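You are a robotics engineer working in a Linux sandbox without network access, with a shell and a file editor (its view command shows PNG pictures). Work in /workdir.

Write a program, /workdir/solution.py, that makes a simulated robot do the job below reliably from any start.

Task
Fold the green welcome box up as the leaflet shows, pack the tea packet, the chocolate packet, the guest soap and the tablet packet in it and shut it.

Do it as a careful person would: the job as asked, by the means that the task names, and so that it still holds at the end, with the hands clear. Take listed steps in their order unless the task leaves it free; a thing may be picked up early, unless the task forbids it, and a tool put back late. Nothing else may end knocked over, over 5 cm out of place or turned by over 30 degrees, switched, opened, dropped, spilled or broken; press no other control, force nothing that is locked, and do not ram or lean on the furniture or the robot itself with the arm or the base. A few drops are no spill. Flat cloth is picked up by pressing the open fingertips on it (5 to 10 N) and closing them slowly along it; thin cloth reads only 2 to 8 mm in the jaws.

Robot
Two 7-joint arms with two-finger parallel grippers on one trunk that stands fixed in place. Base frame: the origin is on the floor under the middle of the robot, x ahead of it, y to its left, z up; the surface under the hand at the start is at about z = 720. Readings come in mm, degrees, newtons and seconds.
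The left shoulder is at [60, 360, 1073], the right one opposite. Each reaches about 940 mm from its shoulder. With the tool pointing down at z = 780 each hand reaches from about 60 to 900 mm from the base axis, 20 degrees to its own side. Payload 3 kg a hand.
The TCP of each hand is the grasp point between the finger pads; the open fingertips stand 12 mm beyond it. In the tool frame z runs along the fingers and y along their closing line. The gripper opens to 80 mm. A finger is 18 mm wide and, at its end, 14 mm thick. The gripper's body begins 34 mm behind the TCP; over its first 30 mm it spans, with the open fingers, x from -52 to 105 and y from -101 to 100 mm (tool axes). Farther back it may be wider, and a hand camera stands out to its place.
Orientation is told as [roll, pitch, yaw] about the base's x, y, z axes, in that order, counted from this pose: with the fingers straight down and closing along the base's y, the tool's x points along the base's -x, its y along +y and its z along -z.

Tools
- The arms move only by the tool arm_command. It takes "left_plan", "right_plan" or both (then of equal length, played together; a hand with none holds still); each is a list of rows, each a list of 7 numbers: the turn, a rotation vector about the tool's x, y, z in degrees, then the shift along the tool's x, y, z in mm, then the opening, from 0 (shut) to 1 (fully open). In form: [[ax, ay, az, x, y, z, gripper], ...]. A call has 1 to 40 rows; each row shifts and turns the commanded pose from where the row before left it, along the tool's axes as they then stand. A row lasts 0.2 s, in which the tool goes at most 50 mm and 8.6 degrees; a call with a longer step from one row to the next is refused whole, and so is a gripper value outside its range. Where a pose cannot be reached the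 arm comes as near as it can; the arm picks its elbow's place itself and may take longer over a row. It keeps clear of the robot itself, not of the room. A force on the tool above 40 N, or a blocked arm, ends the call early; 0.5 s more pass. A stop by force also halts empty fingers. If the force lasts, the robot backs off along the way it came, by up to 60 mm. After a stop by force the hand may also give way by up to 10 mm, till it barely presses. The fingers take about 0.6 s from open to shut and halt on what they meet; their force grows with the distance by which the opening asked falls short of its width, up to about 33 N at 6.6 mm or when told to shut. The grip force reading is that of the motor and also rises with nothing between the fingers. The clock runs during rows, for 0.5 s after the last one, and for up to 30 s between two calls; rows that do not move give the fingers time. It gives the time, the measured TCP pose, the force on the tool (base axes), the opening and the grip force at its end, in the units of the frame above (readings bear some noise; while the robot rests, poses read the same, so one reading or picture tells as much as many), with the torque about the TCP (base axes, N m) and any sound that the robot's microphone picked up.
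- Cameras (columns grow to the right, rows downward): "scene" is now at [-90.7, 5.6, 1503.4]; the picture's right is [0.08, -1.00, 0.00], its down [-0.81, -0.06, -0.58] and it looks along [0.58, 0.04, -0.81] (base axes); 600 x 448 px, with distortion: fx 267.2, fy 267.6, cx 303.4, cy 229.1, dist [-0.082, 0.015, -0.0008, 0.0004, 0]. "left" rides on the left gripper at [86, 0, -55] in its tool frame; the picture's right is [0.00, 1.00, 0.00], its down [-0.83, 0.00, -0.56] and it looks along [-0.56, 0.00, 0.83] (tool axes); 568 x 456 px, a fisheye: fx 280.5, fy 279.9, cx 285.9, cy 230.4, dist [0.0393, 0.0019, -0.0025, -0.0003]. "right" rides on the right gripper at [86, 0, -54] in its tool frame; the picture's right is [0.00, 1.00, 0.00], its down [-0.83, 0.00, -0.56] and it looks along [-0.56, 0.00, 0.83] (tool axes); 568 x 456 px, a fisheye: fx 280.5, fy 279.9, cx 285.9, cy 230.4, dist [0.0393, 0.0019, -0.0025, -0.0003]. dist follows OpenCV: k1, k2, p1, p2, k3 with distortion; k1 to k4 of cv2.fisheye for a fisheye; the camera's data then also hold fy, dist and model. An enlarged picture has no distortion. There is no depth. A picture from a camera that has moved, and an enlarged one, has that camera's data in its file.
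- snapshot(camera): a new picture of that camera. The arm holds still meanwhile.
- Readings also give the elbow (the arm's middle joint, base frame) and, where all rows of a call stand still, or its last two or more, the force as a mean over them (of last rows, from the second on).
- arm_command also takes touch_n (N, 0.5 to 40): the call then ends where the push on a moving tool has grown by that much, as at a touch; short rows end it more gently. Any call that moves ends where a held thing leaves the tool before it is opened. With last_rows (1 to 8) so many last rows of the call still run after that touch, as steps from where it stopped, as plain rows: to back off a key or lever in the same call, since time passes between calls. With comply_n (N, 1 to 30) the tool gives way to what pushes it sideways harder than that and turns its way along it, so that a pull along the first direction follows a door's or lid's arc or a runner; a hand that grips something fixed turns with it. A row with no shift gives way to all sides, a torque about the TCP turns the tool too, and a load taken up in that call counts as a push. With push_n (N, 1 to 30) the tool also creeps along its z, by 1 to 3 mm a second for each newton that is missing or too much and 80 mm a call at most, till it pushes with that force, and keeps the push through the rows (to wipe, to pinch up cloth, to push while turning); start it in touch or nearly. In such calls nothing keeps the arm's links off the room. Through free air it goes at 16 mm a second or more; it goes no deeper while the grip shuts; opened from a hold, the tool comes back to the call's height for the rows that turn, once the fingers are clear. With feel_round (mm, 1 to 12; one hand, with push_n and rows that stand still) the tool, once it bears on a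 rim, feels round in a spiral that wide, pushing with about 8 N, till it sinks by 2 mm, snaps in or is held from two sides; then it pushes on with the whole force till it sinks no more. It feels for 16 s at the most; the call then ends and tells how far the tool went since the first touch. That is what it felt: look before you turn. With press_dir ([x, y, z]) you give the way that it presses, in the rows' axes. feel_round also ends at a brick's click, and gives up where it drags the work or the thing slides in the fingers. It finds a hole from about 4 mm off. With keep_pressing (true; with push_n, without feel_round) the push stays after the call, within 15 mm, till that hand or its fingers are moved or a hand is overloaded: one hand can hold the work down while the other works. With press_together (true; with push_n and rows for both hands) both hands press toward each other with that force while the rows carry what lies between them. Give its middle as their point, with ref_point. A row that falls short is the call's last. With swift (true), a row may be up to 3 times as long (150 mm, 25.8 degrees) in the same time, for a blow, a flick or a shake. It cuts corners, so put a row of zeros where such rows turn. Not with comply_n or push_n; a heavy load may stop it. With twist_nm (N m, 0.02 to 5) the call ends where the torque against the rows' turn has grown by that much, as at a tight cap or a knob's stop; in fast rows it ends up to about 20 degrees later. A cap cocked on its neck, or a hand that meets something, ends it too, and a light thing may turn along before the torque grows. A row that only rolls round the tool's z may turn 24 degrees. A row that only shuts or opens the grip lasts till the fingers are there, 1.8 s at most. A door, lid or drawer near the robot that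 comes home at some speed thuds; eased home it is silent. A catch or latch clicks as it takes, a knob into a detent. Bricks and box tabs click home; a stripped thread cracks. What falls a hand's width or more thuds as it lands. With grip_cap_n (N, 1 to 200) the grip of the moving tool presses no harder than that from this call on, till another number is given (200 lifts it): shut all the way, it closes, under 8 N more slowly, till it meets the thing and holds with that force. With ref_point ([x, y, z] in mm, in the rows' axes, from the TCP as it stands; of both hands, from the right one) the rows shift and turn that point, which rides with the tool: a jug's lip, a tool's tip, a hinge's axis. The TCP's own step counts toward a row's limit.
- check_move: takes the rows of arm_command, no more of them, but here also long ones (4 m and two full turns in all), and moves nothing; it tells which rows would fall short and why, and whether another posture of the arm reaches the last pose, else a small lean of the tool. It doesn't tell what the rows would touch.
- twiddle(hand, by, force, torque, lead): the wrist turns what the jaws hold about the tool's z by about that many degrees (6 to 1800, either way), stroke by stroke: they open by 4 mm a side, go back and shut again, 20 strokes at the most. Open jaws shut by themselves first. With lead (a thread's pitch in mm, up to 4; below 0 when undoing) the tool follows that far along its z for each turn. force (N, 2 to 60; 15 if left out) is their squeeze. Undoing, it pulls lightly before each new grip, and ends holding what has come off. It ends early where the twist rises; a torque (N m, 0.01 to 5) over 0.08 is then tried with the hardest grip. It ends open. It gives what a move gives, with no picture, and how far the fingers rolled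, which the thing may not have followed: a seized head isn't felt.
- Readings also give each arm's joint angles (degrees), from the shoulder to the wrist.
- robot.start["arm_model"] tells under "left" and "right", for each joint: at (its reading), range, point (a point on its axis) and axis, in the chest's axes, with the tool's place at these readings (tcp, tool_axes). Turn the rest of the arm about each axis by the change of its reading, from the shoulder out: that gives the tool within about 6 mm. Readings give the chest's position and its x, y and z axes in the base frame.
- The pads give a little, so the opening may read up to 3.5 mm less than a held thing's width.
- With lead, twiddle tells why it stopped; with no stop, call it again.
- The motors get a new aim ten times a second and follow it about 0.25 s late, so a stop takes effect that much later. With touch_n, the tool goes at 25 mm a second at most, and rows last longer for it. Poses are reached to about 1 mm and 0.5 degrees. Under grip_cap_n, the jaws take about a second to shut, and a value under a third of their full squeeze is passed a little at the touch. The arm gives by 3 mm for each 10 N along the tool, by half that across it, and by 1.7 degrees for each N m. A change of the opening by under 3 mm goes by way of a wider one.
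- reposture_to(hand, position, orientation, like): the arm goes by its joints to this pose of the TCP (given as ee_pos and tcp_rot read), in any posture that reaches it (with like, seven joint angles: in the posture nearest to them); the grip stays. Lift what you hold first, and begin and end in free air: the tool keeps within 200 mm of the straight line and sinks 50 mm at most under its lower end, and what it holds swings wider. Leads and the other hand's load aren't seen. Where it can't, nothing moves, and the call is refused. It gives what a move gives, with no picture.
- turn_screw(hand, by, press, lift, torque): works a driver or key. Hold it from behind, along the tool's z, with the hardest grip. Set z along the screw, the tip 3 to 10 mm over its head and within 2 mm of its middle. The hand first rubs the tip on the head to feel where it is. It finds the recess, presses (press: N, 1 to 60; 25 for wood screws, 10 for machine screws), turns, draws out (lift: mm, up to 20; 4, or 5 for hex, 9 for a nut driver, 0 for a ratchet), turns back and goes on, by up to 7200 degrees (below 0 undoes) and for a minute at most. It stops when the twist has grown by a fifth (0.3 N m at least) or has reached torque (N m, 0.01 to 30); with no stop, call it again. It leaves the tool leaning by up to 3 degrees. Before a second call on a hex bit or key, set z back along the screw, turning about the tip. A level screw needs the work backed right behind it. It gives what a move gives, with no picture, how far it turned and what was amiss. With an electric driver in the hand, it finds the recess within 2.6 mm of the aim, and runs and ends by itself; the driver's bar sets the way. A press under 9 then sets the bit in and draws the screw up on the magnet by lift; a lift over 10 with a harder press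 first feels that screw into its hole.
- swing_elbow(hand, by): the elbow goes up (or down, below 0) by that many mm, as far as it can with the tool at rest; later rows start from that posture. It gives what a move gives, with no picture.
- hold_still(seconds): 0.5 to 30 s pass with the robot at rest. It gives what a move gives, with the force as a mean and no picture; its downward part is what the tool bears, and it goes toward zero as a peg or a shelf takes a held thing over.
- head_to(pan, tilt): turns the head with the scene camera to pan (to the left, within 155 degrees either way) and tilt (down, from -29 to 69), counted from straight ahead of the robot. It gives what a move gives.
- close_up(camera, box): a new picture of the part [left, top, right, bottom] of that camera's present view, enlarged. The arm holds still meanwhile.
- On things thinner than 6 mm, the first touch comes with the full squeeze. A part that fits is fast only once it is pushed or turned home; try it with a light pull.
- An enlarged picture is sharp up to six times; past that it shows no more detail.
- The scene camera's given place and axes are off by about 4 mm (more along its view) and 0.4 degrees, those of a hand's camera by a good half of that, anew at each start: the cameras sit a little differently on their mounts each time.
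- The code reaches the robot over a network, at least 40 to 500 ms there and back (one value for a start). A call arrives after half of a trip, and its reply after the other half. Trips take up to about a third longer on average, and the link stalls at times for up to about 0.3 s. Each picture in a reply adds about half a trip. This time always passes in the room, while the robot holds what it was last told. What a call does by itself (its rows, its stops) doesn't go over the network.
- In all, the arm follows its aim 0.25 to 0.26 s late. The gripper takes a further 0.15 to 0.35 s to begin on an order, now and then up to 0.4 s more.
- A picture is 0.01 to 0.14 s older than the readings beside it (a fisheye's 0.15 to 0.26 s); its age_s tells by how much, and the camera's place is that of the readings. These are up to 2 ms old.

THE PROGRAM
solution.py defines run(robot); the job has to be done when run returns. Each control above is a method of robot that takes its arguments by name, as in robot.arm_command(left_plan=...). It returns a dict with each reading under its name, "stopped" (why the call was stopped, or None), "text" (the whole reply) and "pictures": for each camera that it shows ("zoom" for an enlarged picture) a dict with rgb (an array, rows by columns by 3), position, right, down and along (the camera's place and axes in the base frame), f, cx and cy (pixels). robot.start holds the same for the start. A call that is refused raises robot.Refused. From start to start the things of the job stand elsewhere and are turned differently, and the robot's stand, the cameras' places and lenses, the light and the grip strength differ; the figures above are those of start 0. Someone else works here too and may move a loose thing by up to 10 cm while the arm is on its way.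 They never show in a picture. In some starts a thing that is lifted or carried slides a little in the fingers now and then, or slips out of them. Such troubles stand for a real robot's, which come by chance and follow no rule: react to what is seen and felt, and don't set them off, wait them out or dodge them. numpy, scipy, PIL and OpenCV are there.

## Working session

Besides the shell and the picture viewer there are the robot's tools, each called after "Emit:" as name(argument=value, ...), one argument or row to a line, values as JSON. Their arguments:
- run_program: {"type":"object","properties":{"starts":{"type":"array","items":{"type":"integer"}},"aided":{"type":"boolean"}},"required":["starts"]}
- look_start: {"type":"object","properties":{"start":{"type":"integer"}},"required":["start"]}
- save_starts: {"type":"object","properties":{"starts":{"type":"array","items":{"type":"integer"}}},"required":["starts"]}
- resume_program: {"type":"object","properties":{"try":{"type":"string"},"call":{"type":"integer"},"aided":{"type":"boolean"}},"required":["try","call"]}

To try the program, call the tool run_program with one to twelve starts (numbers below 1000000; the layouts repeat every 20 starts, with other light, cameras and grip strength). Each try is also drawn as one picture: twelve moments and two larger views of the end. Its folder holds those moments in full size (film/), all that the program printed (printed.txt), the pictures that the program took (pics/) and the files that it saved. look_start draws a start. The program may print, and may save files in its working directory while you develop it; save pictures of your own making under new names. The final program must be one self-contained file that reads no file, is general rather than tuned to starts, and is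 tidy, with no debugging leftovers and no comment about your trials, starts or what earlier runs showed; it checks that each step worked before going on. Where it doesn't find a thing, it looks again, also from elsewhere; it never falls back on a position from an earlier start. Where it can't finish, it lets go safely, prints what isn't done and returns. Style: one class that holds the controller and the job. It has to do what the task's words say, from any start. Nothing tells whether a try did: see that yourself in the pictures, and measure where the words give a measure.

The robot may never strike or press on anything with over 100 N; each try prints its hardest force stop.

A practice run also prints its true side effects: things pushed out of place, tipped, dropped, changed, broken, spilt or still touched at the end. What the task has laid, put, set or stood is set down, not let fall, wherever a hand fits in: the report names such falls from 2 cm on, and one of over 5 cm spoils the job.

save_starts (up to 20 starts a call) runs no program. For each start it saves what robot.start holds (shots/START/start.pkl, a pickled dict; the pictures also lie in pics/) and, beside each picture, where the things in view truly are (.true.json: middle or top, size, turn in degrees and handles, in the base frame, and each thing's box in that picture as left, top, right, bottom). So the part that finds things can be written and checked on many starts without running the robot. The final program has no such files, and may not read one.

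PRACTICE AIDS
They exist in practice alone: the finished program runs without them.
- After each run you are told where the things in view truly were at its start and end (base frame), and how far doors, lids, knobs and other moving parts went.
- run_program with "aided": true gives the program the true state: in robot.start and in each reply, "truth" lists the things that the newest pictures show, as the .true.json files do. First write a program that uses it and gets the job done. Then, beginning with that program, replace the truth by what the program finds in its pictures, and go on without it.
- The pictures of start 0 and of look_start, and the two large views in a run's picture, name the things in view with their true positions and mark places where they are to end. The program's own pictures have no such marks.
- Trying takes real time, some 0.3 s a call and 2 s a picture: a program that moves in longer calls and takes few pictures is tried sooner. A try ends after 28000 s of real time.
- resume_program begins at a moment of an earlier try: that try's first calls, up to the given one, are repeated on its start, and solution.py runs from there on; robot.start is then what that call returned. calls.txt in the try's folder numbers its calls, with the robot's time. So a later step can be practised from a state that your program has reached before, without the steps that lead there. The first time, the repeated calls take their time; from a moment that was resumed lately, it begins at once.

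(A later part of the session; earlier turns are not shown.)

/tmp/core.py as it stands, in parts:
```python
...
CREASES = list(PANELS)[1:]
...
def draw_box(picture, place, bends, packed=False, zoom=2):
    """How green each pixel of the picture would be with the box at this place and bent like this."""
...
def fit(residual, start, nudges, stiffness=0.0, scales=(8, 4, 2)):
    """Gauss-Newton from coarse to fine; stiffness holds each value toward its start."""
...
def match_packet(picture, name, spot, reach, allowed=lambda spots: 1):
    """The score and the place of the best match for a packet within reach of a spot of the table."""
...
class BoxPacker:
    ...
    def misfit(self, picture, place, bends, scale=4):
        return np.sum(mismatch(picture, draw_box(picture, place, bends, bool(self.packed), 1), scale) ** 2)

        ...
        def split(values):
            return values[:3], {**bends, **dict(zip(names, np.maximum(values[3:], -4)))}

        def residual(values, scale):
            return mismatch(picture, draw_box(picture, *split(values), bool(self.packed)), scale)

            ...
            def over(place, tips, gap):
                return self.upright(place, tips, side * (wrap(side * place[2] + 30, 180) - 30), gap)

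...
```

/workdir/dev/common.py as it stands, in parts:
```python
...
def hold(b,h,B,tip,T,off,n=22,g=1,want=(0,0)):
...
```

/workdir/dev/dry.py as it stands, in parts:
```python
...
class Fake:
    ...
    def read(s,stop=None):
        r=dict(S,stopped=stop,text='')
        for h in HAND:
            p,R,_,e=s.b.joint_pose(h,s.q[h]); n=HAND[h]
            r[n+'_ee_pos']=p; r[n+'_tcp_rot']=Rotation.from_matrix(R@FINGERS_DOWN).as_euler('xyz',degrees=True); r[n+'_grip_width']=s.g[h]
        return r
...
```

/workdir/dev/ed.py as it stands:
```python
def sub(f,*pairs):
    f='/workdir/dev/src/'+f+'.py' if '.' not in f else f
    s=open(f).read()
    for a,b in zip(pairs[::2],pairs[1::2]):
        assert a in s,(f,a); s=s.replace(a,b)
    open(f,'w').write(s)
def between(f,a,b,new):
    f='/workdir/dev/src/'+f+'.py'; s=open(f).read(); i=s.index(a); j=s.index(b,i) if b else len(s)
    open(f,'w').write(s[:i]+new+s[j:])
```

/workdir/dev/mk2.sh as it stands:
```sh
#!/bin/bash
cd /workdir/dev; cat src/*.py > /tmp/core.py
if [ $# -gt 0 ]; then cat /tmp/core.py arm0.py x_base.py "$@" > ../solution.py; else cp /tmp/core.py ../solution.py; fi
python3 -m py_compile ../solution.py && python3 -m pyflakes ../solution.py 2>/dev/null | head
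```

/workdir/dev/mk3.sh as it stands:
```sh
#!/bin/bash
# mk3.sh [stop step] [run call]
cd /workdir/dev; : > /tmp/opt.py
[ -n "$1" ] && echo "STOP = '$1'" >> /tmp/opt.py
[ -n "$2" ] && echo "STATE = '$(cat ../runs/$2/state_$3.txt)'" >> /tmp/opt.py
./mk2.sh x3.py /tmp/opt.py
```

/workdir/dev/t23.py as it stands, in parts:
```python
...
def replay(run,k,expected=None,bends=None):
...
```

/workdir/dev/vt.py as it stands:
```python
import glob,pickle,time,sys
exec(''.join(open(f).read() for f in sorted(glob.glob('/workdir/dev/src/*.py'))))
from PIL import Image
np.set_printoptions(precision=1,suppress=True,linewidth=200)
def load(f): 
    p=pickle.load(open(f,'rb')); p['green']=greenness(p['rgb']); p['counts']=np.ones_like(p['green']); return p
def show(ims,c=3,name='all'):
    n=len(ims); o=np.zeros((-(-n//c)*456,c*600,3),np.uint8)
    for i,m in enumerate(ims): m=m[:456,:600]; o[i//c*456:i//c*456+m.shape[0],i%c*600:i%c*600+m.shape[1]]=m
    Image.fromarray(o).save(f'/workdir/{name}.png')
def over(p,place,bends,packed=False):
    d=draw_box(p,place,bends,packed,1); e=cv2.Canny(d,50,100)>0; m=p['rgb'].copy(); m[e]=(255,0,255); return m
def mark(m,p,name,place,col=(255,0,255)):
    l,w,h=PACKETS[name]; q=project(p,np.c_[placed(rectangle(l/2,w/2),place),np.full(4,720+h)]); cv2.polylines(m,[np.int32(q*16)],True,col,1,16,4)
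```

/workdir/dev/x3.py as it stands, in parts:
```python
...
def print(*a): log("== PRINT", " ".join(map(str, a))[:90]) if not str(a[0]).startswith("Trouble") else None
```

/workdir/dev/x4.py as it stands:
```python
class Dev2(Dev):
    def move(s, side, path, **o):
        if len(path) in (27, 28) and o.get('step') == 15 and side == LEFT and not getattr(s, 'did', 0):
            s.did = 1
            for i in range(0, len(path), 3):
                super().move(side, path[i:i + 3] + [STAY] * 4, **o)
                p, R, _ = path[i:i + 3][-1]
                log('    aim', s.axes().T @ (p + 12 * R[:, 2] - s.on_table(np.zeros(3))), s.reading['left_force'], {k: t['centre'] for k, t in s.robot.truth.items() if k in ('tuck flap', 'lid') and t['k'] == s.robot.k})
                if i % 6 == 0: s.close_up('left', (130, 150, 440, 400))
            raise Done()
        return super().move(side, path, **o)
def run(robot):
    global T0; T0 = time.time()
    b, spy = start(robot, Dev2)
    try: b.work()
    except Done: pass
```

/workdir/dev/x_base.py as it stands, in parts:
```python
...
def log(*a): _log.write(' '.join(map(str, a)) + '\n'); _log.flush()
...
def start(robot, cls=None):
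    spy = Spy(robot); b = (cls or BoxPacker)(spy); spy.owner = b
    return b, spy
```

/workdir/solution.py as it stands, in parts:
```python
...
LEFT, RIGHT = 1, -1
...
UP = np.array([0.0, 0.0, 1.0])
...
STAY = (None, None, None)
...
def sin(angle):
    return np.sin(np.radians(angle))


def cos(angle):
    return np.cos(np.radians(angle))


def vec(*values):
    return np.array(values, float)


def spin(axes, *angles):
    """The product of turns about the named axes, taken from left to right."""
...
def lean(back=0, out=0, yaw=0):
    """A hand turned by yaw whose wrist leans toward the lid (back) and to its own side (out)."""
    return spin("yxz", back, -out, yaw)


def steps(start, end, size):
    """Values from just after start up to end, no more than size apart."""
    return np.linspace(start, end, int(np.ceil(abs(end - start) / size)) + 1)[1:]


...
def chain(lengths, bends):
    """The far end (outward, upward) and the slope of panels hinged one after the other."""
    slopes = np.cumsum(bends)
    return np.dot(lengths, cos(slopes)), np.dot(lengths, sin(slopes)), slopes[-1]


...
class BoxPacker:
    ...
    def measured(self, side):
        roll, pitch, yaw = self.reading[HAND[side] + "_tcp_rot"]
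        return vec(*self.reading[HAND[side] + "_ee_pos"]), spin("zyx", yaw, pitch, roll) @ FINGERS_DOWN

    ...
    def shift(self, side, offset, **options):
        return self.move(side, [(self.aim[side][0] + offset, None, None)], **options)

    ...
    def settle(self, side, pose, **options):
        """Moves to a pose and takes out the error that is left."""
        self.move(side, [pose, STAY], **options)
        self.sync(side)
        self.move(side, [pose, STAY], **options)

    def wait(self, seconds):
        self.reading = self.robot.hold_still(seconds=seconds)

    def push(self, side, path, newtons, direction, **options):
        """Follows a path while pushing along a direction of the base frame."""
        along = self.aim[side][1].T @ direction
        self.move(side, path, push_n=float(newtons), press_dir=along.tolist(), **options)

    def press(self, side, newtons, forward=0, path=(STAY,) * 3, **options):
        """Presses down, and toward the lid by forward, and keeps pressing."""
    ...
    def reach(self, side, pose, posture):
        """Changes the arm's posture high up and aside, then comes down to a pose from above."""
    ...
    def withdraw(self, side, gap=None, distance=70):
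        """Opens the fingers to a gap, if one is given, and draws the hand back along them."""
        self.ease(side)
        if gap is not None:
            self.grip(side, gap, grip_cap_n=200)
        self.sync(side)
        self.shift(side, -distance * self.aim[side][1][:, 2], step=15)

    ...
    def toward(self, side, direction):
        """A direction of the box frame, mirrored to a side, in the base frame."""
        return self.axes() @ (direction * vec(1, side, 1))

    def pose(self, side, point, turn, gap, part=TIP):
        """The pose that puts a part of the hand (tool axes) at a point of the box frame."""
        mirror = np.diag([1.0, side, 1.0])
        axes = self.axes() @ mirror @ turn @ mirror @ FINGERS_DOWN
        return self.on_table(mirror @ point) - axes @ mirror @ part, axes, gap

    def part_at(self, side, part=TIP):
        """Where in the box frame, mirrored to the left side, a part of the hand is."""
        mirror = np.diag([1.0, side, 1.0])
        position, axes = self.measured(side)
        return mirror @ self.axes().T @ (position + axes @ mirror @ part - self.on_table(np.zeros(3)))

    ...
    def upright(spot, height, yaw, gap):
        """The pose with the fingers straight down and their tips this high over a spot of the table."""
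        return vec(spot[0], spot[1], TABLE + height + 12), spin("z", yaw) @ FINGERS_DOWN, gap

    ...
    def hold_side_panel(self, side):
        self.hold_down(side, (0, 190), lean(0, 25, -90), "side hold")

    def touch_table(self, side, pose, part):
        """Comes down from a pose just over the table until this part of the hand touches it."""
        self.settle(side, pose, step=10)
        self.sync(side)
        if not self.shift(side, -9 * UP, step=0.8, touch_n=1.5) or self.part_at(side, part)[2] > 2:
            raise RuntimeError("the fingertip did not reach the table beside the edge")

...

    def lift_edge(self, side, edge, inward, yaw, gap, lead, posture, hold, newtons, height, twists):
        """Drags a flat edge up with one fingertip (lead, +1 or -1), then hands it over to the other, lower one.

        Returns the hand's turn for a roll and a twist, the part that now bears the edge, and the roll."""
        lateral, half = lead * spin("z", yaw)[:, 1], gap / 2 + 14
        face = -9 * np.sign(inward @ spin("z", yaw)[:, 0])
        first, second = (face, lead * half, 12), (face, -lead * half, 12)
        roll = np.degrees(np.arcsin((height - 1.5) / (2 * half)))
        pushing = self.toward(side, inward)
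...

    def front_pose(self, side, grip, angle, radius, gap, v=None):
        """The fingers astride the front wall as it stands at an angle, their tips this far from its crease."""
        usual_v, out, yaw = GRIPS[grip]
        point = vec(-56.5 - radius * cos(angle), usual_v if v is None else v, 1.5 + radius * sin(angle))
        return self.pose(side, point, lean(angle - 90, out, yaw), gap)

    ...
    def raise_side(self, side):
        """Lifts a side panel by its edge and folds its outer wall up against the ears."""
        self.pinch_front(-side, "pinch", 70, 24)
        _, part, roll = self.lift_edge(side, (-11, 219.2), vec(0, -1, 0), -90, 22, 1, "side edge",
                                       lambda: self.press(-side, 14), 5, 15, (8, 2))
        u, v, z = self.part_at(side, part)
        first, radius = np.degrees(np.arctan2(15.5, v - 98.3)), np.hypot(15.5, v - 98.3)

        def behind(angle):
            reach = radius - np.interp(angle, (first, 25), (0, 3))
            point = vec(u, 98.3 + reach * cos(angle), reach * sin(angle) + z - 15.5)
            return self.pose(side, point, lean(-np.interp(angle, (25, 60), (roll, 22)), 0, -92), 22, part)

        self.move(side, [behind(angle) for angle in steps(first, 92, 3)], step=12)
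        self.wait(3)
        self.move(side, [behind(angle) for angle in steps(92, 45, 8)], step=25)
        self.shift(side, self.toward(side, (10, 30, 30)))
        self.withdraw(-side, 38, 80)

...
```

View /workdir/all.png

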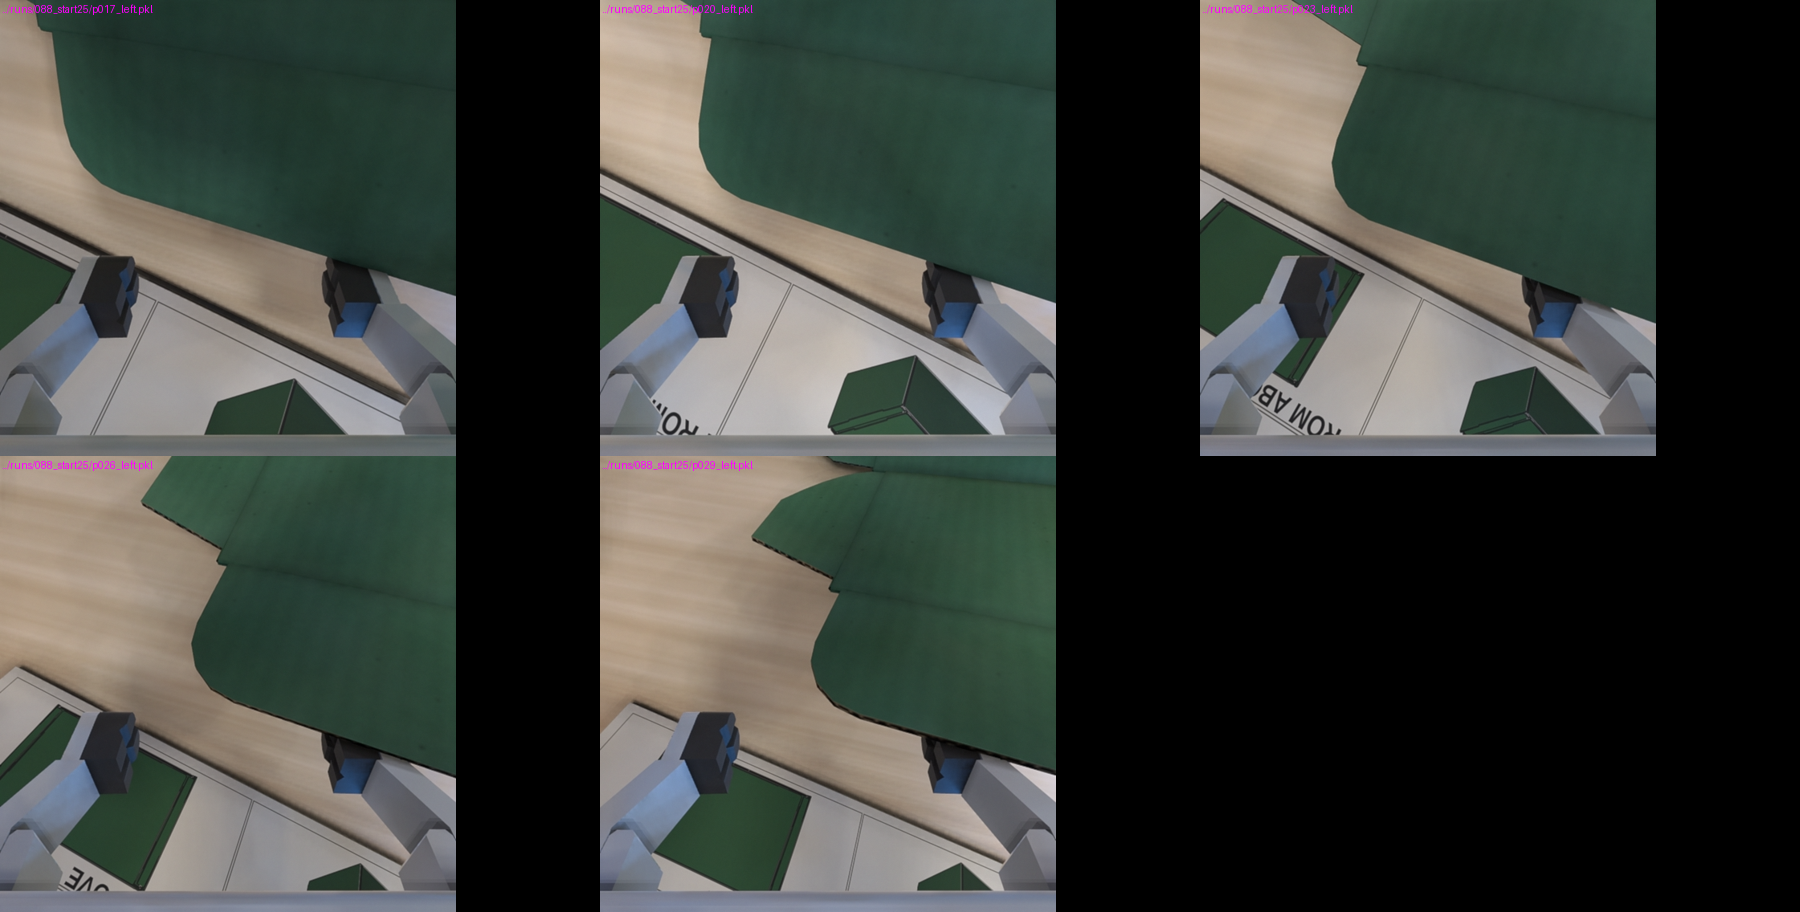

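```bash
cd /workdir/dev; python3 - <<'E'
from ed import *
between('g_walls','    def lift_edge(','    def front_pose(','''    def lift_edge(self, side, edge, inward, yaw, gap, lead, posture, hold, newtons, height, twists, tilt=0):
        """Drags a flat edge up with one fingertip (lead, +1 or -1), then hands it over to the other, lower one.

        Returns the part of the hand that now bears the edge, and the hand's roll."""
        lateral, half = lead * spin("z", yaw)[:, 1], gap / 2 + 14
        face = -9 * np.sign(inward @ spin("z", yaw)[:, 0])
        first, second = (face, lead * half, 12), (face, -lead * half, 12)
        roll = np.degrees(np.arcsin((height - 1.5) / (2 * half)))
        pushing = self.toward(side, inward)

        def at(corner, rolled, twist, tilted=0):
            turns = Rotation.from_rotvec([twist * np.cross(lateral, inward), (1 - tilted) * np.cross(UP, inward),
                                          rolled * np.cross(lateral, UP)], degrees=True).as_matrix()
            return self.pose(side, corner, turns[0] @ turns[1] @ turns[2] @ spin("z", yaw), gap, first)

        corner = vec(*edge, 0) + half * lateral - 4 * inward
        self.reach(side, at(corner + 25 * UP, -1.5, twists[0]), posture)
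        self.touch_table(side, at(corner + 4 * UP, -1.5, twists[0]), first)
        table = self.part_at(side, first)[2]
        hold()
        self.shift(side, 2 * pushing + 0.3 * UP, step=1)
        self.push(side, [STAY] * 5, newtons, pushing)
        self.push(side, [at(vec(*self.part_at(side, first)[:2], table), -1.5, twists[0]), STAY], newtons, pushing)
        corner = self.part_at(side, first)
        self.push(side, [at(corner + share * height * (UP + share * inward / 12), share * (roll + 1.5) - 1.5, twists[0],
                            share * tilt) for share in steps(0, 1, 0.25)], newtons, pushing, step=3)
        corner = self.part_at(side, first)
        self.push(side, [at(corner, roll, twists[1] + 2.5, tilt),
                         at(corner - 2 * half * sin(2.5) * inward, roll, twists[1], tilt)], newtons, pushing, turn=2)
        return second, roll

    def fold_back(self):
        """Raises the back wall with the lid, by the edge of the flap, and bends it well past upright.

        The finger leans under the edge and lets it slide down, or friction would buckle the lid's crease."""
        lid = self.bends["lid"] if self.bends["lid"] > 9 else 0

        def far_edge(angle):
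            strain = min(angle / 14, 1)
            return chain((59, 109.5, 52.4), (angle, lid + (12 + 0.6 * lid) * strain, 3.5 * strain))

        def behind(angle, clearance=0):
            u, z, slope = far_edge(angle)
            tilt = np.interp(angle, (5, 14, 25, 45, 80), (15, 22, 28, 28, 0))
            along = vec(cos(max(slope, 90 - tilt)), 0, sin(max(slope, 90 - tilt)))
            beyond = min(np.interp(angle, (5, 22, 35, 60), (30, 14, 14, 20)), z - 3)
            edge = vec(56.5 + u + clearance + np.interp(angle, (35, 60), (error, 0)), np.interp(angle, (45, 80), (30, 50)), z)
            hand = spin("z", np.interp(angle, (5, 20), (2, 5))) @ lean(tilt, np.interp(angle, (14, 45), (20, 8)))
            return self.pose(LEFT, edge - beyond * along, hand, 60, (9 + beyond / 15, 44, 12))

        def swing(first, last, size):
            return [behind(angle) for angle in steps(first, last, size)]

        self.hold_side_panel(RIGHT)
        first = error = 0
        if lid:
            self.reach(LEFT, behind(0, 16), "flap edge")
            self.settle(LEFT, behind(0, 8))
            self.press(RIGHT, 27, 2)
        else:
            self.lift_edge(LEFT, (277.4, -8), vec(-1, 0, 0), 0, 60, -1, "flap edge",
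                           lambda: self.press(RIGHT, 27, 2), 2.8, 32, (3.5, -2), 15)
            first, error = 5, (self.measured(LEFT)[0] - behind(5)[0]) @ self.toward(LEFT, (1, 0, -0.27))
        self.move(LEFT, swing(first, 14, 0.7) + swing(14, 35, 1.5), step=15)
        self.move(LEFT, swing(35, 140, 4), step=15)
        self.wait(5)
        self.move(LEFT, swing(140, 58, 6), step=30)
        self.shift(LEFT, 50 * UP)
        self.withdraw(RIGHT, distance=30)

''')
sub('g_walls','_, part, roll = self.lift_edge(side','part, roll = self.lift_edge(side')
E
./mk3.sh '' 087_start25 115; python3 dry.py 2>&1 | cut -c1-150 | grep back;  cat x4.py >> ../solution.py; grep -h "out of reach" ../runs/087_start25/pics/../printed.txt ../runs/087_start25/log.txt | cut -c60-400 | head -3
```

```text
fold the back wall -299 {'wr': 352, 'el': -368, 'm1': (19, 4), 'm-1': (13, 4), 'err': 0, 'fast': 12, 'rows': 147}
  left hand out of reach, approached as far as the arm can: row 13 (row 13: the arm would meet the other arm; short by 9.0 mm and 1.0 degrees) bawa:6 frwa:75 li:25 B(407,0,0,t0)
9.9  left hand out of reach, approached as far as the arm can: row 11 (row 11: the arm would meet the other arm; short by 8.0 mm and 1.0 degrees) bawa:7 frwa:75 li:28 B(408,1,1,t0)
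```

Emit:
resume_program(
  try="087_start25",
  call=115,
  aided=true,
)

```text
start 25: the program ran to its end; ended at 357 s after 30 calls; force stops 0; side effects: wb box right inner is still touched; picture: runs/089_start25/film.png
truly, at the start (base frame, mm): green welcome box middle [442.0, 71.0, 721.0], turned -75.0 degrees; tea packet middle [597.0, 321.0, 731.0], turned -56.0 degrees; green welcome box inside top [446.0, 72.0, 723.0], turned -75.0 degrees; chocolate packet middle [723.0, 310.0, 728.0], turned 63.0 degrees; guest soap middle [610.0, -280.0, 729.0], turned 101.0 degrees; tablet packet middle [581.0, -175.0, 729.0], turned 103.0 degrees; welcome box leaflet middle [859.0, -75.0, 853.0], turned -101.0 degrees; green welcome box left back ear middle [493.0, 208.0, 721.0], turned to 0.0 degrees (shut 90.0, open 0.0); green welcome box left wall top middle [400.0, 226.0, 721.0], turned to 0.0 degrees (shut 90.0, open 0.0); green welcome box left outer wall middle [409.0, 194.0, 721.0], turned to -0.0 degrees (shut 90.0, open 0.0); green welcome box left inner wall middle [392.0, 257.0, 721.0], turned to 0.0 degrees (shut 90.0, open 0.0); green welcome box left lid wing middle [579.0, 220.0, 721.0], turned to 0.0 degrees (shut 90.0, open 0.0); green welcome box right lid wing middle [636.0, 10.0, 721.0], turned to 0.0 degrees (shut 90.0, open 0.0); green welcome box right inner wall middle [492.0, -116.0, 721.0], turned to 0.0 degrees (shut 90.0, open 0.0); green welcome box back wall middle [525.0, 93.0, 721.0], turned to -0.0 degrees (shut 90.0, open 0.0); green welcome box right back ear middle [555.0, -23.0, 721.0], turned to 0.0 degrees (shut 90.0, open 0.0)
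truly, at the end (base frame, mm): green welcome box middle [408.0, -1.0, 722.0], turned -90.0 degrees; tea packet middle [597.0, 321.0, 731.0], turned -56.0 degrees; green welcome box inside top [412.0, -1.0, 723.0], turned -90.0 degrees; chocolate packet middle [723.0, 310.0, 728.0], turned 63.0 degrees; guest soap middle [595.0, -335.0, 729.0], turned 1.0 degrees; tablet packet middle [503.0, -335.0, 729.0], turned 0.0 degrees; green welcome box right inner wall middle [408.0, -194.0, 721.0], turned to 0.7 degrees (shut 90.0, open 0.0); green welcome box right wall top middle [408.0, -161.0, 721.0], turned to -0.5 degrees (shut 90.0, open 0.0); green welcome box right outer wall middle [408.0, -129.0, 722.0], turned to -0.1 degrees (shut 90.0, open 0.0); green welcome box right front ear middle [344.0, -121.0, 749.0], turned to 0.0 degrees (shut 90.0, open 0.0); green welcome box right back ear middle [492.0, -120.0, 722.0], turned to 0.8 degrees (shut 90.0, open 0.0); green welcome box tuck flap middle [659.0, 0.0, 722.0], turned to -0.0 degrees (shut 90.0, open 0.0); green welcome box lid middle [578.0, 0.0, 722.0], turned to 0.1 degrees (shut 90.0, open 0.0); green welcome box right lid wing middle [579.0, -109.0, 722.0], turned to 0.7 degrees (shut 90.0, open 0.0); green welcome box front wall middle [343.0, -1.0, 750.0], turned to 74.9 degrees (shut 90.0, open 0.0); green welcome box left lid wing middle [579.0, 108.0, 722.0], turned to 0.3 degrees (shut 90.0, open 0.0)
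truly, parts that move: green welcome box left back ear turns from 90 (shut) to 0 (open) degrees: 0 at the start, 0 to 0.3 on the way, 0.3 at the end; green welcome box left wall top turns from 90 (shut) to 0 (open) degrees: 0 at the start, 0 to 0 on the way, -0 at the end; green welcome box left outer wall turns from 90 (shut) to 0 (open) degrees: -0 at the start, -0 to 0.4 on the way, 0.4 at the end; green welcome box left inner wall turns from 90 (shut) to 0 (open) degrees: 0 at the start, 0 to 0 on the way, -0 at the end; green welcome box left lid wing turns from 90 (shut) to 0 (open) degrees: 0 at the start, 0 to 0.3 on the way, 0.3 at the end; green welcome box right lid wing turns from 90 (shut) to 0 (open) degrees: 0 at the start, 0 to 0.7 on the way, 0.7 at the end; green welcome box right inner wall turns from 90 (shut) to 0 (open) degrees: 0 at the start, 0 to 0.7 on the way, 0.7 at the end; green welcome box back wall turns from 90 (shut) to 0 (open) degrees: -0 at the start, -0 to -0 on the way, -0 at the end
```

```bash
cd /workdir/dev; tail -n +12 ../runs/089_start25/log.txt | grep -v close_up | sed 's/\[ */[/g; s/  */ /g; s/frwa:75//' | cut -c1-130
```

```text
10 t324.0 fold_back.touch_table l[293. -9.6 1.8] F[-0. 0. -1.] g59.8 STOP 8 (left hand): F touch; the commanded pose now lies on B
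11 t325.4 fold_back.press r[-0.4 -181.5 6.4] F[-4. -3. 26.] g80.4 B(407,-1,0,t0)
12 t326.8 fold_back.lift_edge l[290.3 -9.4 2.7] F[1. 1. 0.] g59.8 B(407,-1,0,t0)
13 t328.6 fold_back.lift_edge l[287.4 -8.6 2.9] F[4. 1. 0.] g59.4 B(407,-1,0,t0)
14 t329.9 fold_back.lift_edge l[287.4 -8.4 1.9] F[4. 1. -0.] g59.4 B(407,-1,0,t0)
15 t332.3 fold_back.lift_edge l[282.6 -11.1 17.3] F[3. 1. 4.] g59.9 B(407,-1,0,t0)
16 t333.9 fold_back.lift_edge l[283. -11. 17.2] F[2. 1. 5.] g59.8 B(407,-1,0,t0)
17 t336.1 fold_back l[279.7 -9.9 27.9] F[1. 0. 1.] g59.9 B(407,-1,0,t0)
 aim [280. -10.7 30.1] [0.8, 0.1, 1.0] {'lid': [578.0, 0.0, 722.0], 'tuck flap': [659.0, 0.0, 722.0]}
19 t339.0 fold_back l[276.1 -10.2 42.4] F[1. 0. -1.] g59.9 B(407,-1,0,t0)
 aim [276.9 -10.6 44.9] [0.6, 0.4, -0.8] {'lid': [578.0, 0.0, 722.0], 'tuck flap': [659.0, 0.0, 722.0]}
20 t341.3 fold_back l[272.5 -10.6 56.9] F[0. -0. -1.] g59.9 B(407,-1,0,t0)
 aim [273.2 -10.4 59.4] [0.0, -0.4, -0.6] {'lid': [578.0, 0.0, 722.0], 'tuck flap': [659.0, 0.0, 722.0]}
22 t344.0 fold_back l[268. -10.4 70.5] F[1. 2. -0.] g59.9 B(407,-1,0,t0)
 aim [268.6 -10.3 73.5] [0.6, 1.7, -0.1] {'lid': [578.0, 0.0, 722.0], 'tuck flap': [659.0, 0.0, 722.0]}
23 t346.2 fold_back l[262.8 -9.9 87.8] F[-0. 0. 0.] g59.9 B(407,-1,0,t0)
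 aim [262.9 -10.4 90.3] [-0.4, 0.3, 0.1] {'lid': [578.0, 0.0, 722.0], 'tuck flap': [659.0, 0.0, 722.0]}
25 t348.9 fold_back l[255.3 -10.3 105.5] F[0. 0. 1.] g59.9 B(407,-1,0,t0)
 aim [255.7 -10.6 107.8] [0.5, 0.1, 0.7] {'lid': [578.0, 0.0, 722.0], 'tuck flap': [659.0, 0.0, 722.0]}
26 t351.1 fold_back l[245.2 -10.5 118.9] F[-0. 0. -0.] g59.9  B(407,-1,0,t0)
 aim [245.6 -11. 121.3] [-0.1, 0.3, -0.4] {'lid': [578.0, 0.0, 722.0], 'tuck flap': [659.0, 0.0, 722.0]}
28 t353.8 fold_back l[233.2 -11.3 131.6] F[0. -0. -1.] g59.9  B(408,-1,0,t0)
 aim [234.5 -11.4 133.7] [0.2, -0.5, -1.0] {'lid': [578.0, 0.0, 722.0], 'tuck flap': [659.0, 0.0, 722.0]}
29 t356.0 fold_back l[220.8 -11.5 142.6] F[0. 1. -0.] g59.9  B(408,-1,0,t0)
 aim [222.2 -11.8 145.3] [0.0, 1.0, -0.2] {'lid': [578.0, 0.0, 722.0], 'tuck flap': [659.0, 0.0, 722.0]}
```

```bash
cd /workdir/dev; python3 - <<'E'
from ed import *
sub('g_walls','(height - 1.5) / (2 * half)','(height - 1.5 - 22 * sin(tilt)) / (2 * half)','2.8, 32, (3.5, -2), 15)','2.8, 35, (3.5, -2), 15)',
 '(5, 22, 35, 60), (30, 14, 14, 20)','(5, 22, 35, 60), (27, 14, 14, 20)','np.interp(angle, (14, 45), (20, 8))','np.interp(angle, (14, 45), (18, 8))')
E
./mk3.sh '' 087_start25 115;  cat x4.py >> ../solution.py
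```

```text
(no output)
```

Emit:
resume_program(
  try="087_start25",
  call=115,
  aided=true,
)

```text
start 25: the program ran to its end; ended at 356 s after 30 calls; force stops 0; side effects: wb box right inner is still touched; wb box flap is still touched; picture: runs/090_start25/film.png
truly, at the start (base frame, mm): green welcome box middle [442.0, 71.0, 721.0], turned -75.0 degrees; tea packet middle [597.0, 321.0, 731.0], turned -56.0 degrees; green welcome box inside top [446.0, 72.0, 723.0], turned -75.0 degrees; chocolate packet middle [723.0, 310.0, 728.0], turned 63.0 degrees; guest soap middle [610.0, -280.0, 729.0], turned 101.0 degrees; tablet packet middle [581.0, -175.0, 729.0], turned 103.0 degrees; welcome box leaflet middle [859.0, -75.0, 853.0], turned -101.0 degrees; green welcome box left back ear middle [493.0, 208.0, 721.0], turned to 0.0 degrees (shut 90.0, open 0.0); green welcome box left wall top middle [400.0, 226.0, 721.0], turned to 0.0 degrees (shut 90.0, open 0.0); green welcome box left outer wall middle [409.0, 194.0, 721.0], turned to -0.0 degrees (shut 90.0, open 0.0); green welcome box left inner wall middle [392.0, 257.0, 721.0], turned to 0.0 degrees (shut 90.0, open 0.0); green welcome box left lid wing middle [579.0, 220.0, 721.0], turned to 0.0 degrees (shut 90.0, open 0.0); green welcome box right lid wing middle [636.0, 10.0, 721.0], turned to 0.0 degrees (shut 90.0, open 0.0); green welcome box right inner wall middle [492.0, -116.0, 721.0], turned to 0.0 degrees (shut 90.0, open 0.0); green welcome box back wall middle [525.0, 93.0, 721.0], turned to -0.0 degrees (shut 90.0, open 0.0); green welcome box right back ear middle [555.0, -23.0, 721.0], turned to 0.0 degrees (shut 90.0, open 0.0)
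truly, at the end (base frame, mm): green welcome box middle [406.0, 0.0, 725.0], turned -89.0 degrees; tea packet middle [597.0, 321.0, 731.0], turned -56.0 degrees; green welcome box inside top [410.0, 0.0, 726.0], turned -89.0 degrees; chocolate packet middle [723.0, 310.0, 728.0], turned 63.0 degrees; guest soap middle [595.0, -335.0, 729.0], turned 1.0 degrees; tablet packet middle [503.0, -335.0, 729.0], turned 0.0 degrees; green welcome box right inner wall middle [408.0, -193.0, 721.0], turned to 0.8 degrees (shut 90.0, open 0.0); green welcome box right wall top middle [408.0, -161.0, 721.0], turned to -0.5 degrees (shut 90.0, open 0.0); green welcome box tuck flap middle [603.0, -2.0, 857.0], turned to 4.2 degrees (shut 90.0, open 0.0); green welcome box right outer wall middle [407.0, -128.0, 722.0], turned to 1.4 degrees (shut 90.0, open 0.0); green welcome box right front ear middle [343.0, -122.0, 748.0], turned to 0.0 degrees (shut 90.0, open 0.0); green welcome box right back ear middle [487.0, -120.0, 737.0], turned to 0.8 degrees (shut 90.0, open 0.0); green welcome box lid middle [549.0, -1.0, 797.0], turned to 13.0 degrees (shut 90.0, open 0.0); green welcome box right lid wing middle [551.0, -110.0, 795.0], turned to 0.7 degrees (shut 90.0, open 0.0); green welcome box left lid wing middle [549.0, 108.0, 801.0], turned to 0.3 degrees (shut 90.0, open 0.0); green welcome box front wall middle [342.0, -2.0, 753.0], turned to 74.9 degrees (shut 90.0, open 0.0)
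truly, parts that move: green welcome box left back ear turns from 90 (shut) to 0 (open) degrees: 0 at the start, 0 to 0.3 on the way, 0.3 at the end; green welcome box left wall top turns from 90 (shut) to 0 (open) degrees: 0 at the start, 0 to 0 on the way, -0 at the end; green welcome box left outer wall turns from 90 (shut) to 0 (open) degrees: -0 at the start, -0 to 0.4 on the way, 0.4 at the end; green welcome box left inner wall turns from 90 (shut) to 0 (open) degrees: 0 at the start, 0 to 0 on the way, -0 at the end; green welcome box left lid wing turns from 90 (shut) to 0 (open) degrees: 0 at the start, 0 to 0.3 on the way, 0.3 at the end; green welcome box right lid wing turns from 90 (shut) to 0 (open) degrees: 0 at the start, 0 to 0.7 on the way, 0.7 at the end; green welcome box right inner wall turns from 90 (shut) to 0 (open) degrees: 0 at the start, 0 to 0.9 on the way, 0.8 at the end; green welcome box back wall turns from 90 (shut) to 0 (open) degrees: -0 at the start, -0 to -0 on the way, -0 at the end
```

```bash
cd /workdir/dev; tail -n +14 ../runs/090_start25/log.txt | grep -v close_up | sed 's/\[ */[/g; s/  */ /g; s/frwa:75//' | cut -c1-130
```

```text
12 t326.1 fold_back.lift_edge l[290.1 -9.5 2.9] F[-0. 0. 0.] g59.7 B(407,-1,0,t0)
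13 t327.9 fold_back.lift_edge l[287.4 -8.5 2.6] F[3. 0. 0.] g59.7 B(407,-1,0,t0)
14 t329.2 fold_back.lift_edge l[287.7 -8.4 1.5] F[2. 1. 2.] g59.3 B(407,-1,0,t0)
15 t331.6 fold_back.lift_edge l[282. -11.2 19.1] F[0. -0. -0.] g59.9 li:4 B(407,-1,0,t0)
16 t333.2 fold_back.lift_edge l[281.7 -10.1 19.8] F[4. 1. 0.] g59.9 li:5 B(407,0,0,t0)
17 t335.5 fold_back l[279.3 -9.6 31.8] F[4. 2. -0.] g59.9 li:7 B(406,0,0,t0)
 aim [278.3 -11.2 31.3] [4.5, 1.7, -0.1] {'lid': [575.0, 1.0, 740.0], 'tuck flap': [653.0, 2.0, 759.0]}
19 t338.1 fold_back l[275.7 -9.7 45.5] F[4. 2. 1.] g60.0 li:9 tufl:2 B(406,0,1,t0)
 aim [275.2 -11.1 45.7] [3.7, 1.5, 0.6] {'lid': [573.0, 1.0, 746.0], 'tuck flap': [650.0, 2.0, 771.0]}
20 t340.4 fold_back l[271.6 -11. 59.3] F[3. 1. 0.] g60.0 li:10 tufl:3 B(406,0,1,t1)
 aim [271.3 -11. 59.8] [3.3, 0.6, 0.2] {'lid': [572.0, 1.0, 753.0], 'tuck flap': [647.0, 1.0, 783.0]}
22 t343.1 fold_back l[266.8 -10.5 72.2] F[2. -0. -1.] g60.0 li:12 tufl:4 B(406,0,1,t1)
 aim [266.7 -10.8 73.6] [2.0, -0.4, -0.6] {'lid': [570.0, 1.0, 759.0], 'tuck flap': [643.0, 1.0, 794.0]}
23 t345.3 fold_back l[260.7 -10.7 88.8] F[1. 0. -1.] g60.0 li:13 tufl:4 B(406,0,1,t1)
 aim [260.8 -10.8 89.9] [0.6, 0.2, -1.1] {'lid': [567.0, 0.0, 767.0], 'tuck flap': [637.0, 0.0, 807.0]}
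25 t348.0 fold_back l[253.6 -10.7 106.5] F[1. -0. -1.] g60.0  li:13 tufl:4 B(406,0,1,t2)
 aim [253.3 -11. 106.9] [1.4, -0.3, -1.2] {'lid': [564.0, 0.0, 775.0], 'tuck flap': [631.0, -1.0, 821.0]}
26 t350.2 fold_back l[242.9 -11.1 119.9] F[0. 2. -0.] g60.0  li:13 tufl:4 B(406,0,1,t2)
 aim [243.3 -11.3 120.5] [0.2, 1.5, -0.2] {'lid': [560.0, 0.0, 782.0], 'tuck flap': [622.0, -1.0, 833.0]}
28 t352.9 fold_back l[232. -11.8 132.8] F[2. 0. -1.] g60.0  li:13 tufl:4 B(406,0,1,t2)
 aim [232.2 -11.6 133.1] [1.9, 0.3, -0.9] {'lid': [555.0, -1.0, 790.0], 'tuck flap': [613.0, -2.0, 845.0]}
29 t355.1 fold_back l[219.9 -12.1 144.2] F[2. -0. 0.] g60.0  li:13 tufl:4 B(406,0,1,t2)
 aim [220.1 -11.9 144.9] [1.6, -0.2, 0.4] {'lid': [549.0, -1.0, 797.0], 'tuck flap': [603.0, -2.0, 857.0]}
```

```bash
cd /workdir/dev; cat t23.py; ls ../runs/087_start25/p*scene.pkl | tr '\n' ' '; python3 t23.py 087_start25:115 087_start25:141
```

```text
from vt import *
# t23.py run picture-no... : replays look_at_box offline
TN = {'front': 'front wall', 'back': 'back wall', 'lid': 'lid', 'flap': 'tuck flap', 'front ear': 'front ear', 'back ear': 'back ear', 'wing': 'lid wing', 'outer': 'outer wall', 'top': 'wall top', 'inner': 'inner wall'}
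import zlib,base64
def replay(run,k,expected=None,bends=None):
    p=load(glob.glob(f'/workdir/runs/{run}*/p{k:03d}_scene.pkl')[0]); b=BoxPacker.__new__(BoxPacker)
    st=pickle.loads(zlib.decompress(base64.b64decode(open(sorted(glob.glob(f'/workdir/runs/{run}*/state_*.txt'))[0]).read()))); b.__dict__.update(st)
    b.place=p['place']; b.bends=dict(p['bends'],); b.bends.update(bends or {}); b.packed=p['packed']; b.locked=p['locked']; b.head_error=p['error']; b.cleared=True
    b.park=lambda *a,**k:None; b.close_up=lambda *a:dict(p,counts=np.ones_like(p['green']))
    if expected is None: n,_,expected=b.steps_left()[0]
    t=time.time(); b.look_at_box(expected); q=b.head_look(b.place[:2],105)
    T={t['name'].replace('green welcome box ',''):t for t in p['truth'] or []}; out=[]
    for c in CREASES:
        n=TN[c] if isinstance(c,str) else HAND[c[1]]+' '+TN[c[0]]; t_=T.get(n,{}).get('now')
        if not b.fixed(c) and (abs(b.bends[c])>6 or abs(t_ or 0)>5): out.append('%s %.0f/%s'%(c if isinstance(c,str) else HAND[c[1]][0].upper()+c[0].replace(' ','')[:6],b.bends[c],'?' if t_ is None else round(t_)))
    t_=T.get('green welcome box'); print(run,k,t_ and np.r_[b.place[:2]-t_['centre'][:2],wrap(b.place[2]-t_['yaw']-90)],', '.join(out),'mis %.0f'%b.misfit(q,b.place,b.bends),'%.1fs'%(time.time()-t))
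    return b,q
if __name__=='__main__':
    ims=[]
    for a in sys.argv[1:]:
        run,k=a.split(':'); b,q=replay(run,int(k)); g=np.uint8(np.dstack([q['green']*255,q['green']*q['counts']*255,draw_box(q,b.place,b.bends,bool(b.packed),1)]))
        ims+=[over(q,b.place,b.bends,bool(b.packed)),g]
    show(ims,2 if len(ims)<6 else 4 if len(ims)>6 else 2)
../runs/087_start25/p004_scene.pkl ../runs/087_start25/p005_scene.pkl ../runs/087_start25/p006_scene.pkl ../runs/087_start25/p012_scene.pkl ../runs/087_start25/p017_scene.pkl ../runs/087_start25/p018_scene.pkl ../runs/087_start25/p041_scene.pkl ../runs/087_start25/p042_scene.pkl ../runs/087_start25/p045_scene.pkl ../runs/087_start25/p059_scene.pkl ../runs/087_start25/p084_scene.pkl ../runs/087_start25/p103_scene.pkl ../runs/087_start25/p115_scene.pkl ../runs/087_start25/p141_scene.pkl ../runs/087_start25/p162_scene.pkl ../runs/087_start25/p183_scene.pkl 087_start25 115 [1.7 1.1 0.2] front 74/? mis 676 11.7s
087_start25 141 [6.8 0.3 0.5] front 81/?, lid 22/? mis 1966 11.2s
```

View /workdir/all.png

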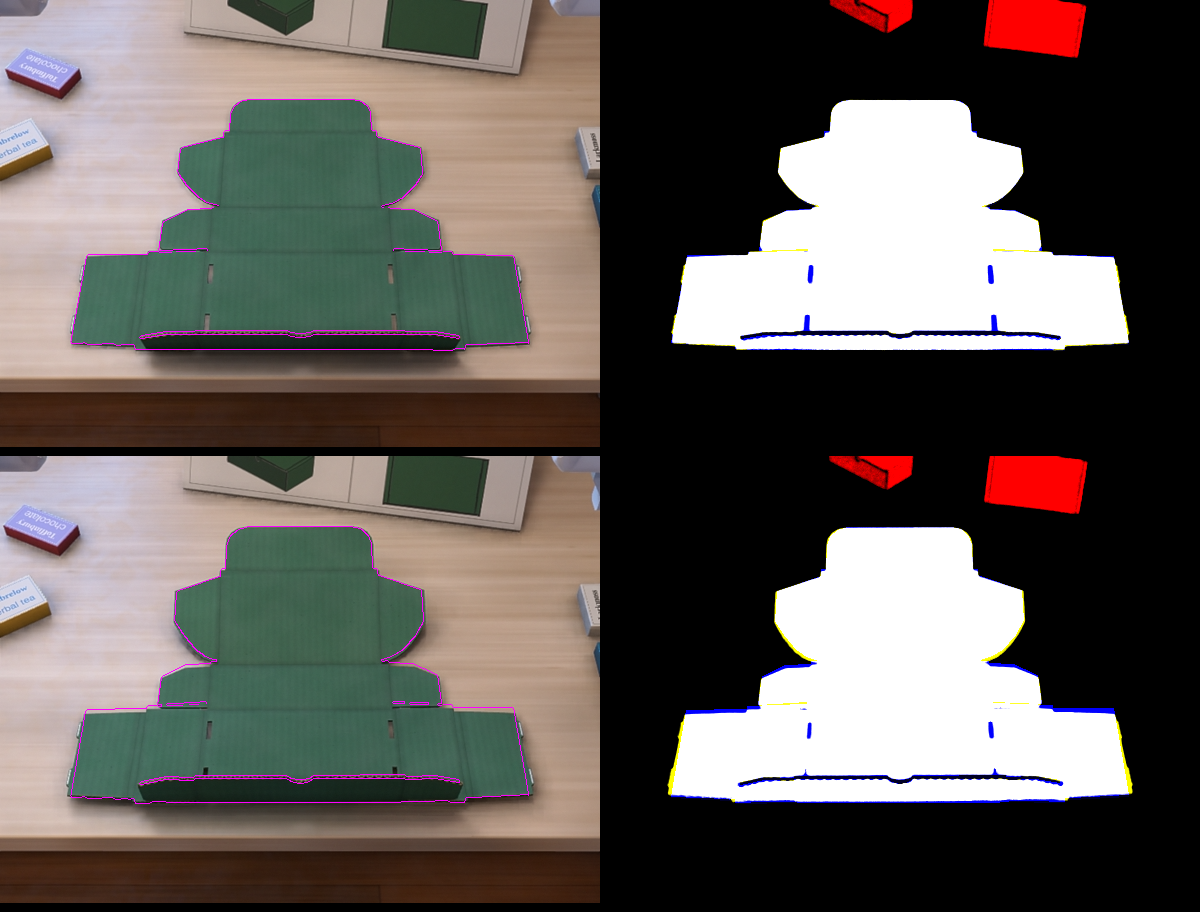

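```bash
cd /workdir/dev; python3 - <<'E'
from ed import *
between('b_pictures','def fit(','def match_packet(','''def fit(residual, start, nudges, stiffness=0.0, scales=(8, 4, 2)):
    """Damped least squares from coarse to fine; stiffness holds each value toward its start."""
    values, nudges = np.array(start, float), np.array(nudges, float)
    springs = np.diag(np.broadcast_to(stiffness, values.shape) ** 2)
    for scale in scales:
        def cost(trial):
            return np.sum(residual(trial, scale) ** 2) + (trial - start) @ springs @ (trial - start)

        for _ in range(8):
            now = residual(values, scale)
            slopes = np.array([residual(values + nudge, scale) - residual(values - nudge, scale)
                               for nudge in np.diag(nudges) * scale / 2]) / (nudges[:, None] * scale)
            normal, pull = slopes @ slopes.T + springs, slopes @ now + springs @ (values - start)
            trials = [values - share * np.linalg.solve(normal + np.diag(damping / nudges ** 2), pull)
                      for damping, share in ((1, 0), (0.1, 1), (1, 1), (1, 2), (5, 1), (5, 3), (50, 1), (50, 3))]
            costs = [cost(trial) for trial in trials]
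            values = trials[np.argmin(costs)]
            if min(costs) > 0.99 * costs[0]:
                break
    return values


''')
E
./mk3.sh; cat > t24.py <<'E'
from t23 import *
from multiprocessing import Pool
def one(a):
    try: replay(*a)
    except Exception as e: print(a,'ERR',repr(e))
if __name__=='__main__':
    jobs=[]
    for a in sys.argv[1:]:
        run,lo,hi=(a.split(':')+['0','9999'])[:3] if ':' not in a else a.split(':')
        for d in sorted(glob.glob('/workdir/runs/'+run+'*')):
            L=open(d+'/log.txt').read().split('\n')
            for l,m in zip(L,L[1:]):
                if 'close_up scene' in l and 'look_at_box' in l and m.startswith('==   see') and int(lo)<=int(l.split()[0])<=int(hi): jobs.append((d.split('/')[-1],int(l.split()[0])))
    with Pool(2) as p: p.map(one,jobs,1)
E
OMP_NUM_THREADS=1 python3 t24.py 087_start25:100:200 087_start23:140:240 087_start21:130:160 085_start25
```

```text
087_start25 115 [1.7 1.  0.2] front 74/? mis 668 7.8s
087_start25 141 [6.7 0.4 0.4] front 81/?, lid 22/? mis 1980 8.6s
087_start23 141 [ 2.4 -0.  -0.3] front 73/? mis 800 7.9s
087_start23 193 [ 2.7 -0.4 -0.1] front 73/? mis 810 6.4s
087_start23 219 [ 8.5 -0.4  0.1] front 82/?, lid 21/? mis 3037 8.2s
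087_start21 133 [ 7.5  1.1 -0.6] front 82/?, lid 20/? mis 1347 9.2s
085_start25 28 [0.4 1.1 0.3] front 61/?, back 83/?, lid 17/? mis 681 9.9s
085_start25 74 [ 1.4  0.7 -0.3] front 75/?, back 78/?, lid 28/?, flap -4/13, Lbackea 8/-1, Rbackea 6/-1 mis 1888 8.4s
085_start25 120 [1.1 0.6 0.5] front 80/?, back 78/?, lid 31/?, flap -4/16, Lbackea 9/-1, Linner 7/0, Rbackea 8/-1 mis 2081 8.1s
```

```bash
cd /workdir/dev; cat > t25.py <<'E'
from t23 import *
b,q=replay('087_start25',141)
print({k:round(v) for k,v in b.bends.items() if abs(v)>1})
bends=dict.fromkeys(CREASES,0.); bends.update(front=75,back=6,lid=20); pl=vec(409.5,1,0.3)
print(b.misfit(q,pl,bends),b.misfit(q,pl,bends,2),b.misfit(q,b.place,b.bends,2))
g=np.uint8(np.dstack([q['green']*255,q['green']*q['counts']*255,draw_box(q,pl,bends,False,1)]))
show([over(q,pl,bends,False),g],2)
print([(t['name'][18:],t['centre'],t.get('now')) for t in q['truth']])
E
python3 t25.py
```

```text
087_start25 141 [6.7 0.4 0.4] front 81/?, lid 22/? mis 1980 5.7s
{'front': 81, 'back': -4, 'lid': 22, 'flap': 2, ('front ear', 1): 2, ('back ear', 1): -4, ('outer', 1): -3, ('top', 1): 2, ('inner', 1): 4, ('front ear', -1): 2, ('back ear', -1): -4, ('outer', -1): -3, ('top', -1): 2, ('inner', -1): 2}
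12439.399 10558.867 1979.7693Traceback (most recent call last):
  File "/workdir/dev/t25.py", line 8, in <module>
    print([(t['name'][18:],t['centre'],t.get('now')) for t in q['truth']])
                           ~^^^^^^^^^^
KeyError: 'centre'
```

View /workdir/all.png

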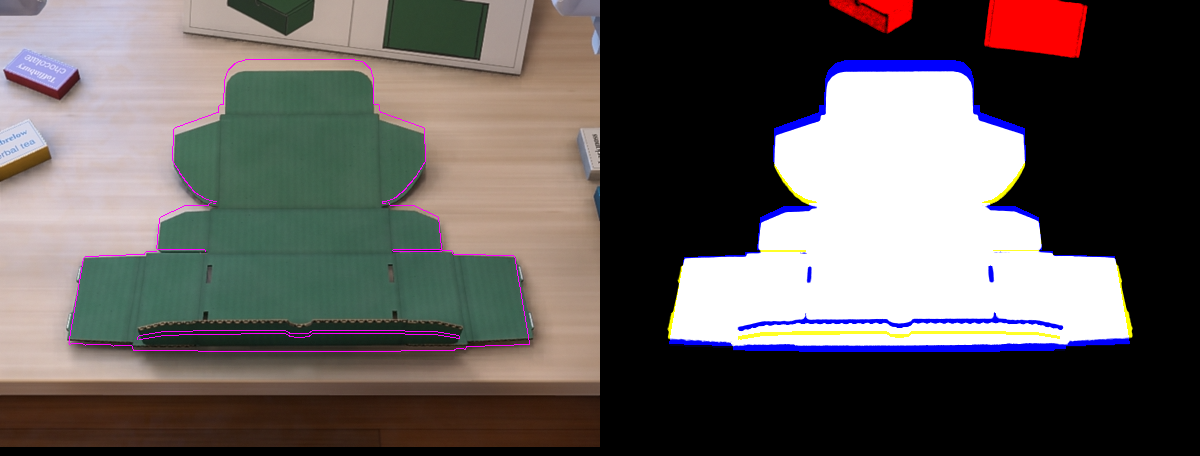

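```bash
cd /workdir/dev; ./mk3.sh
```

```text
(no output)
```

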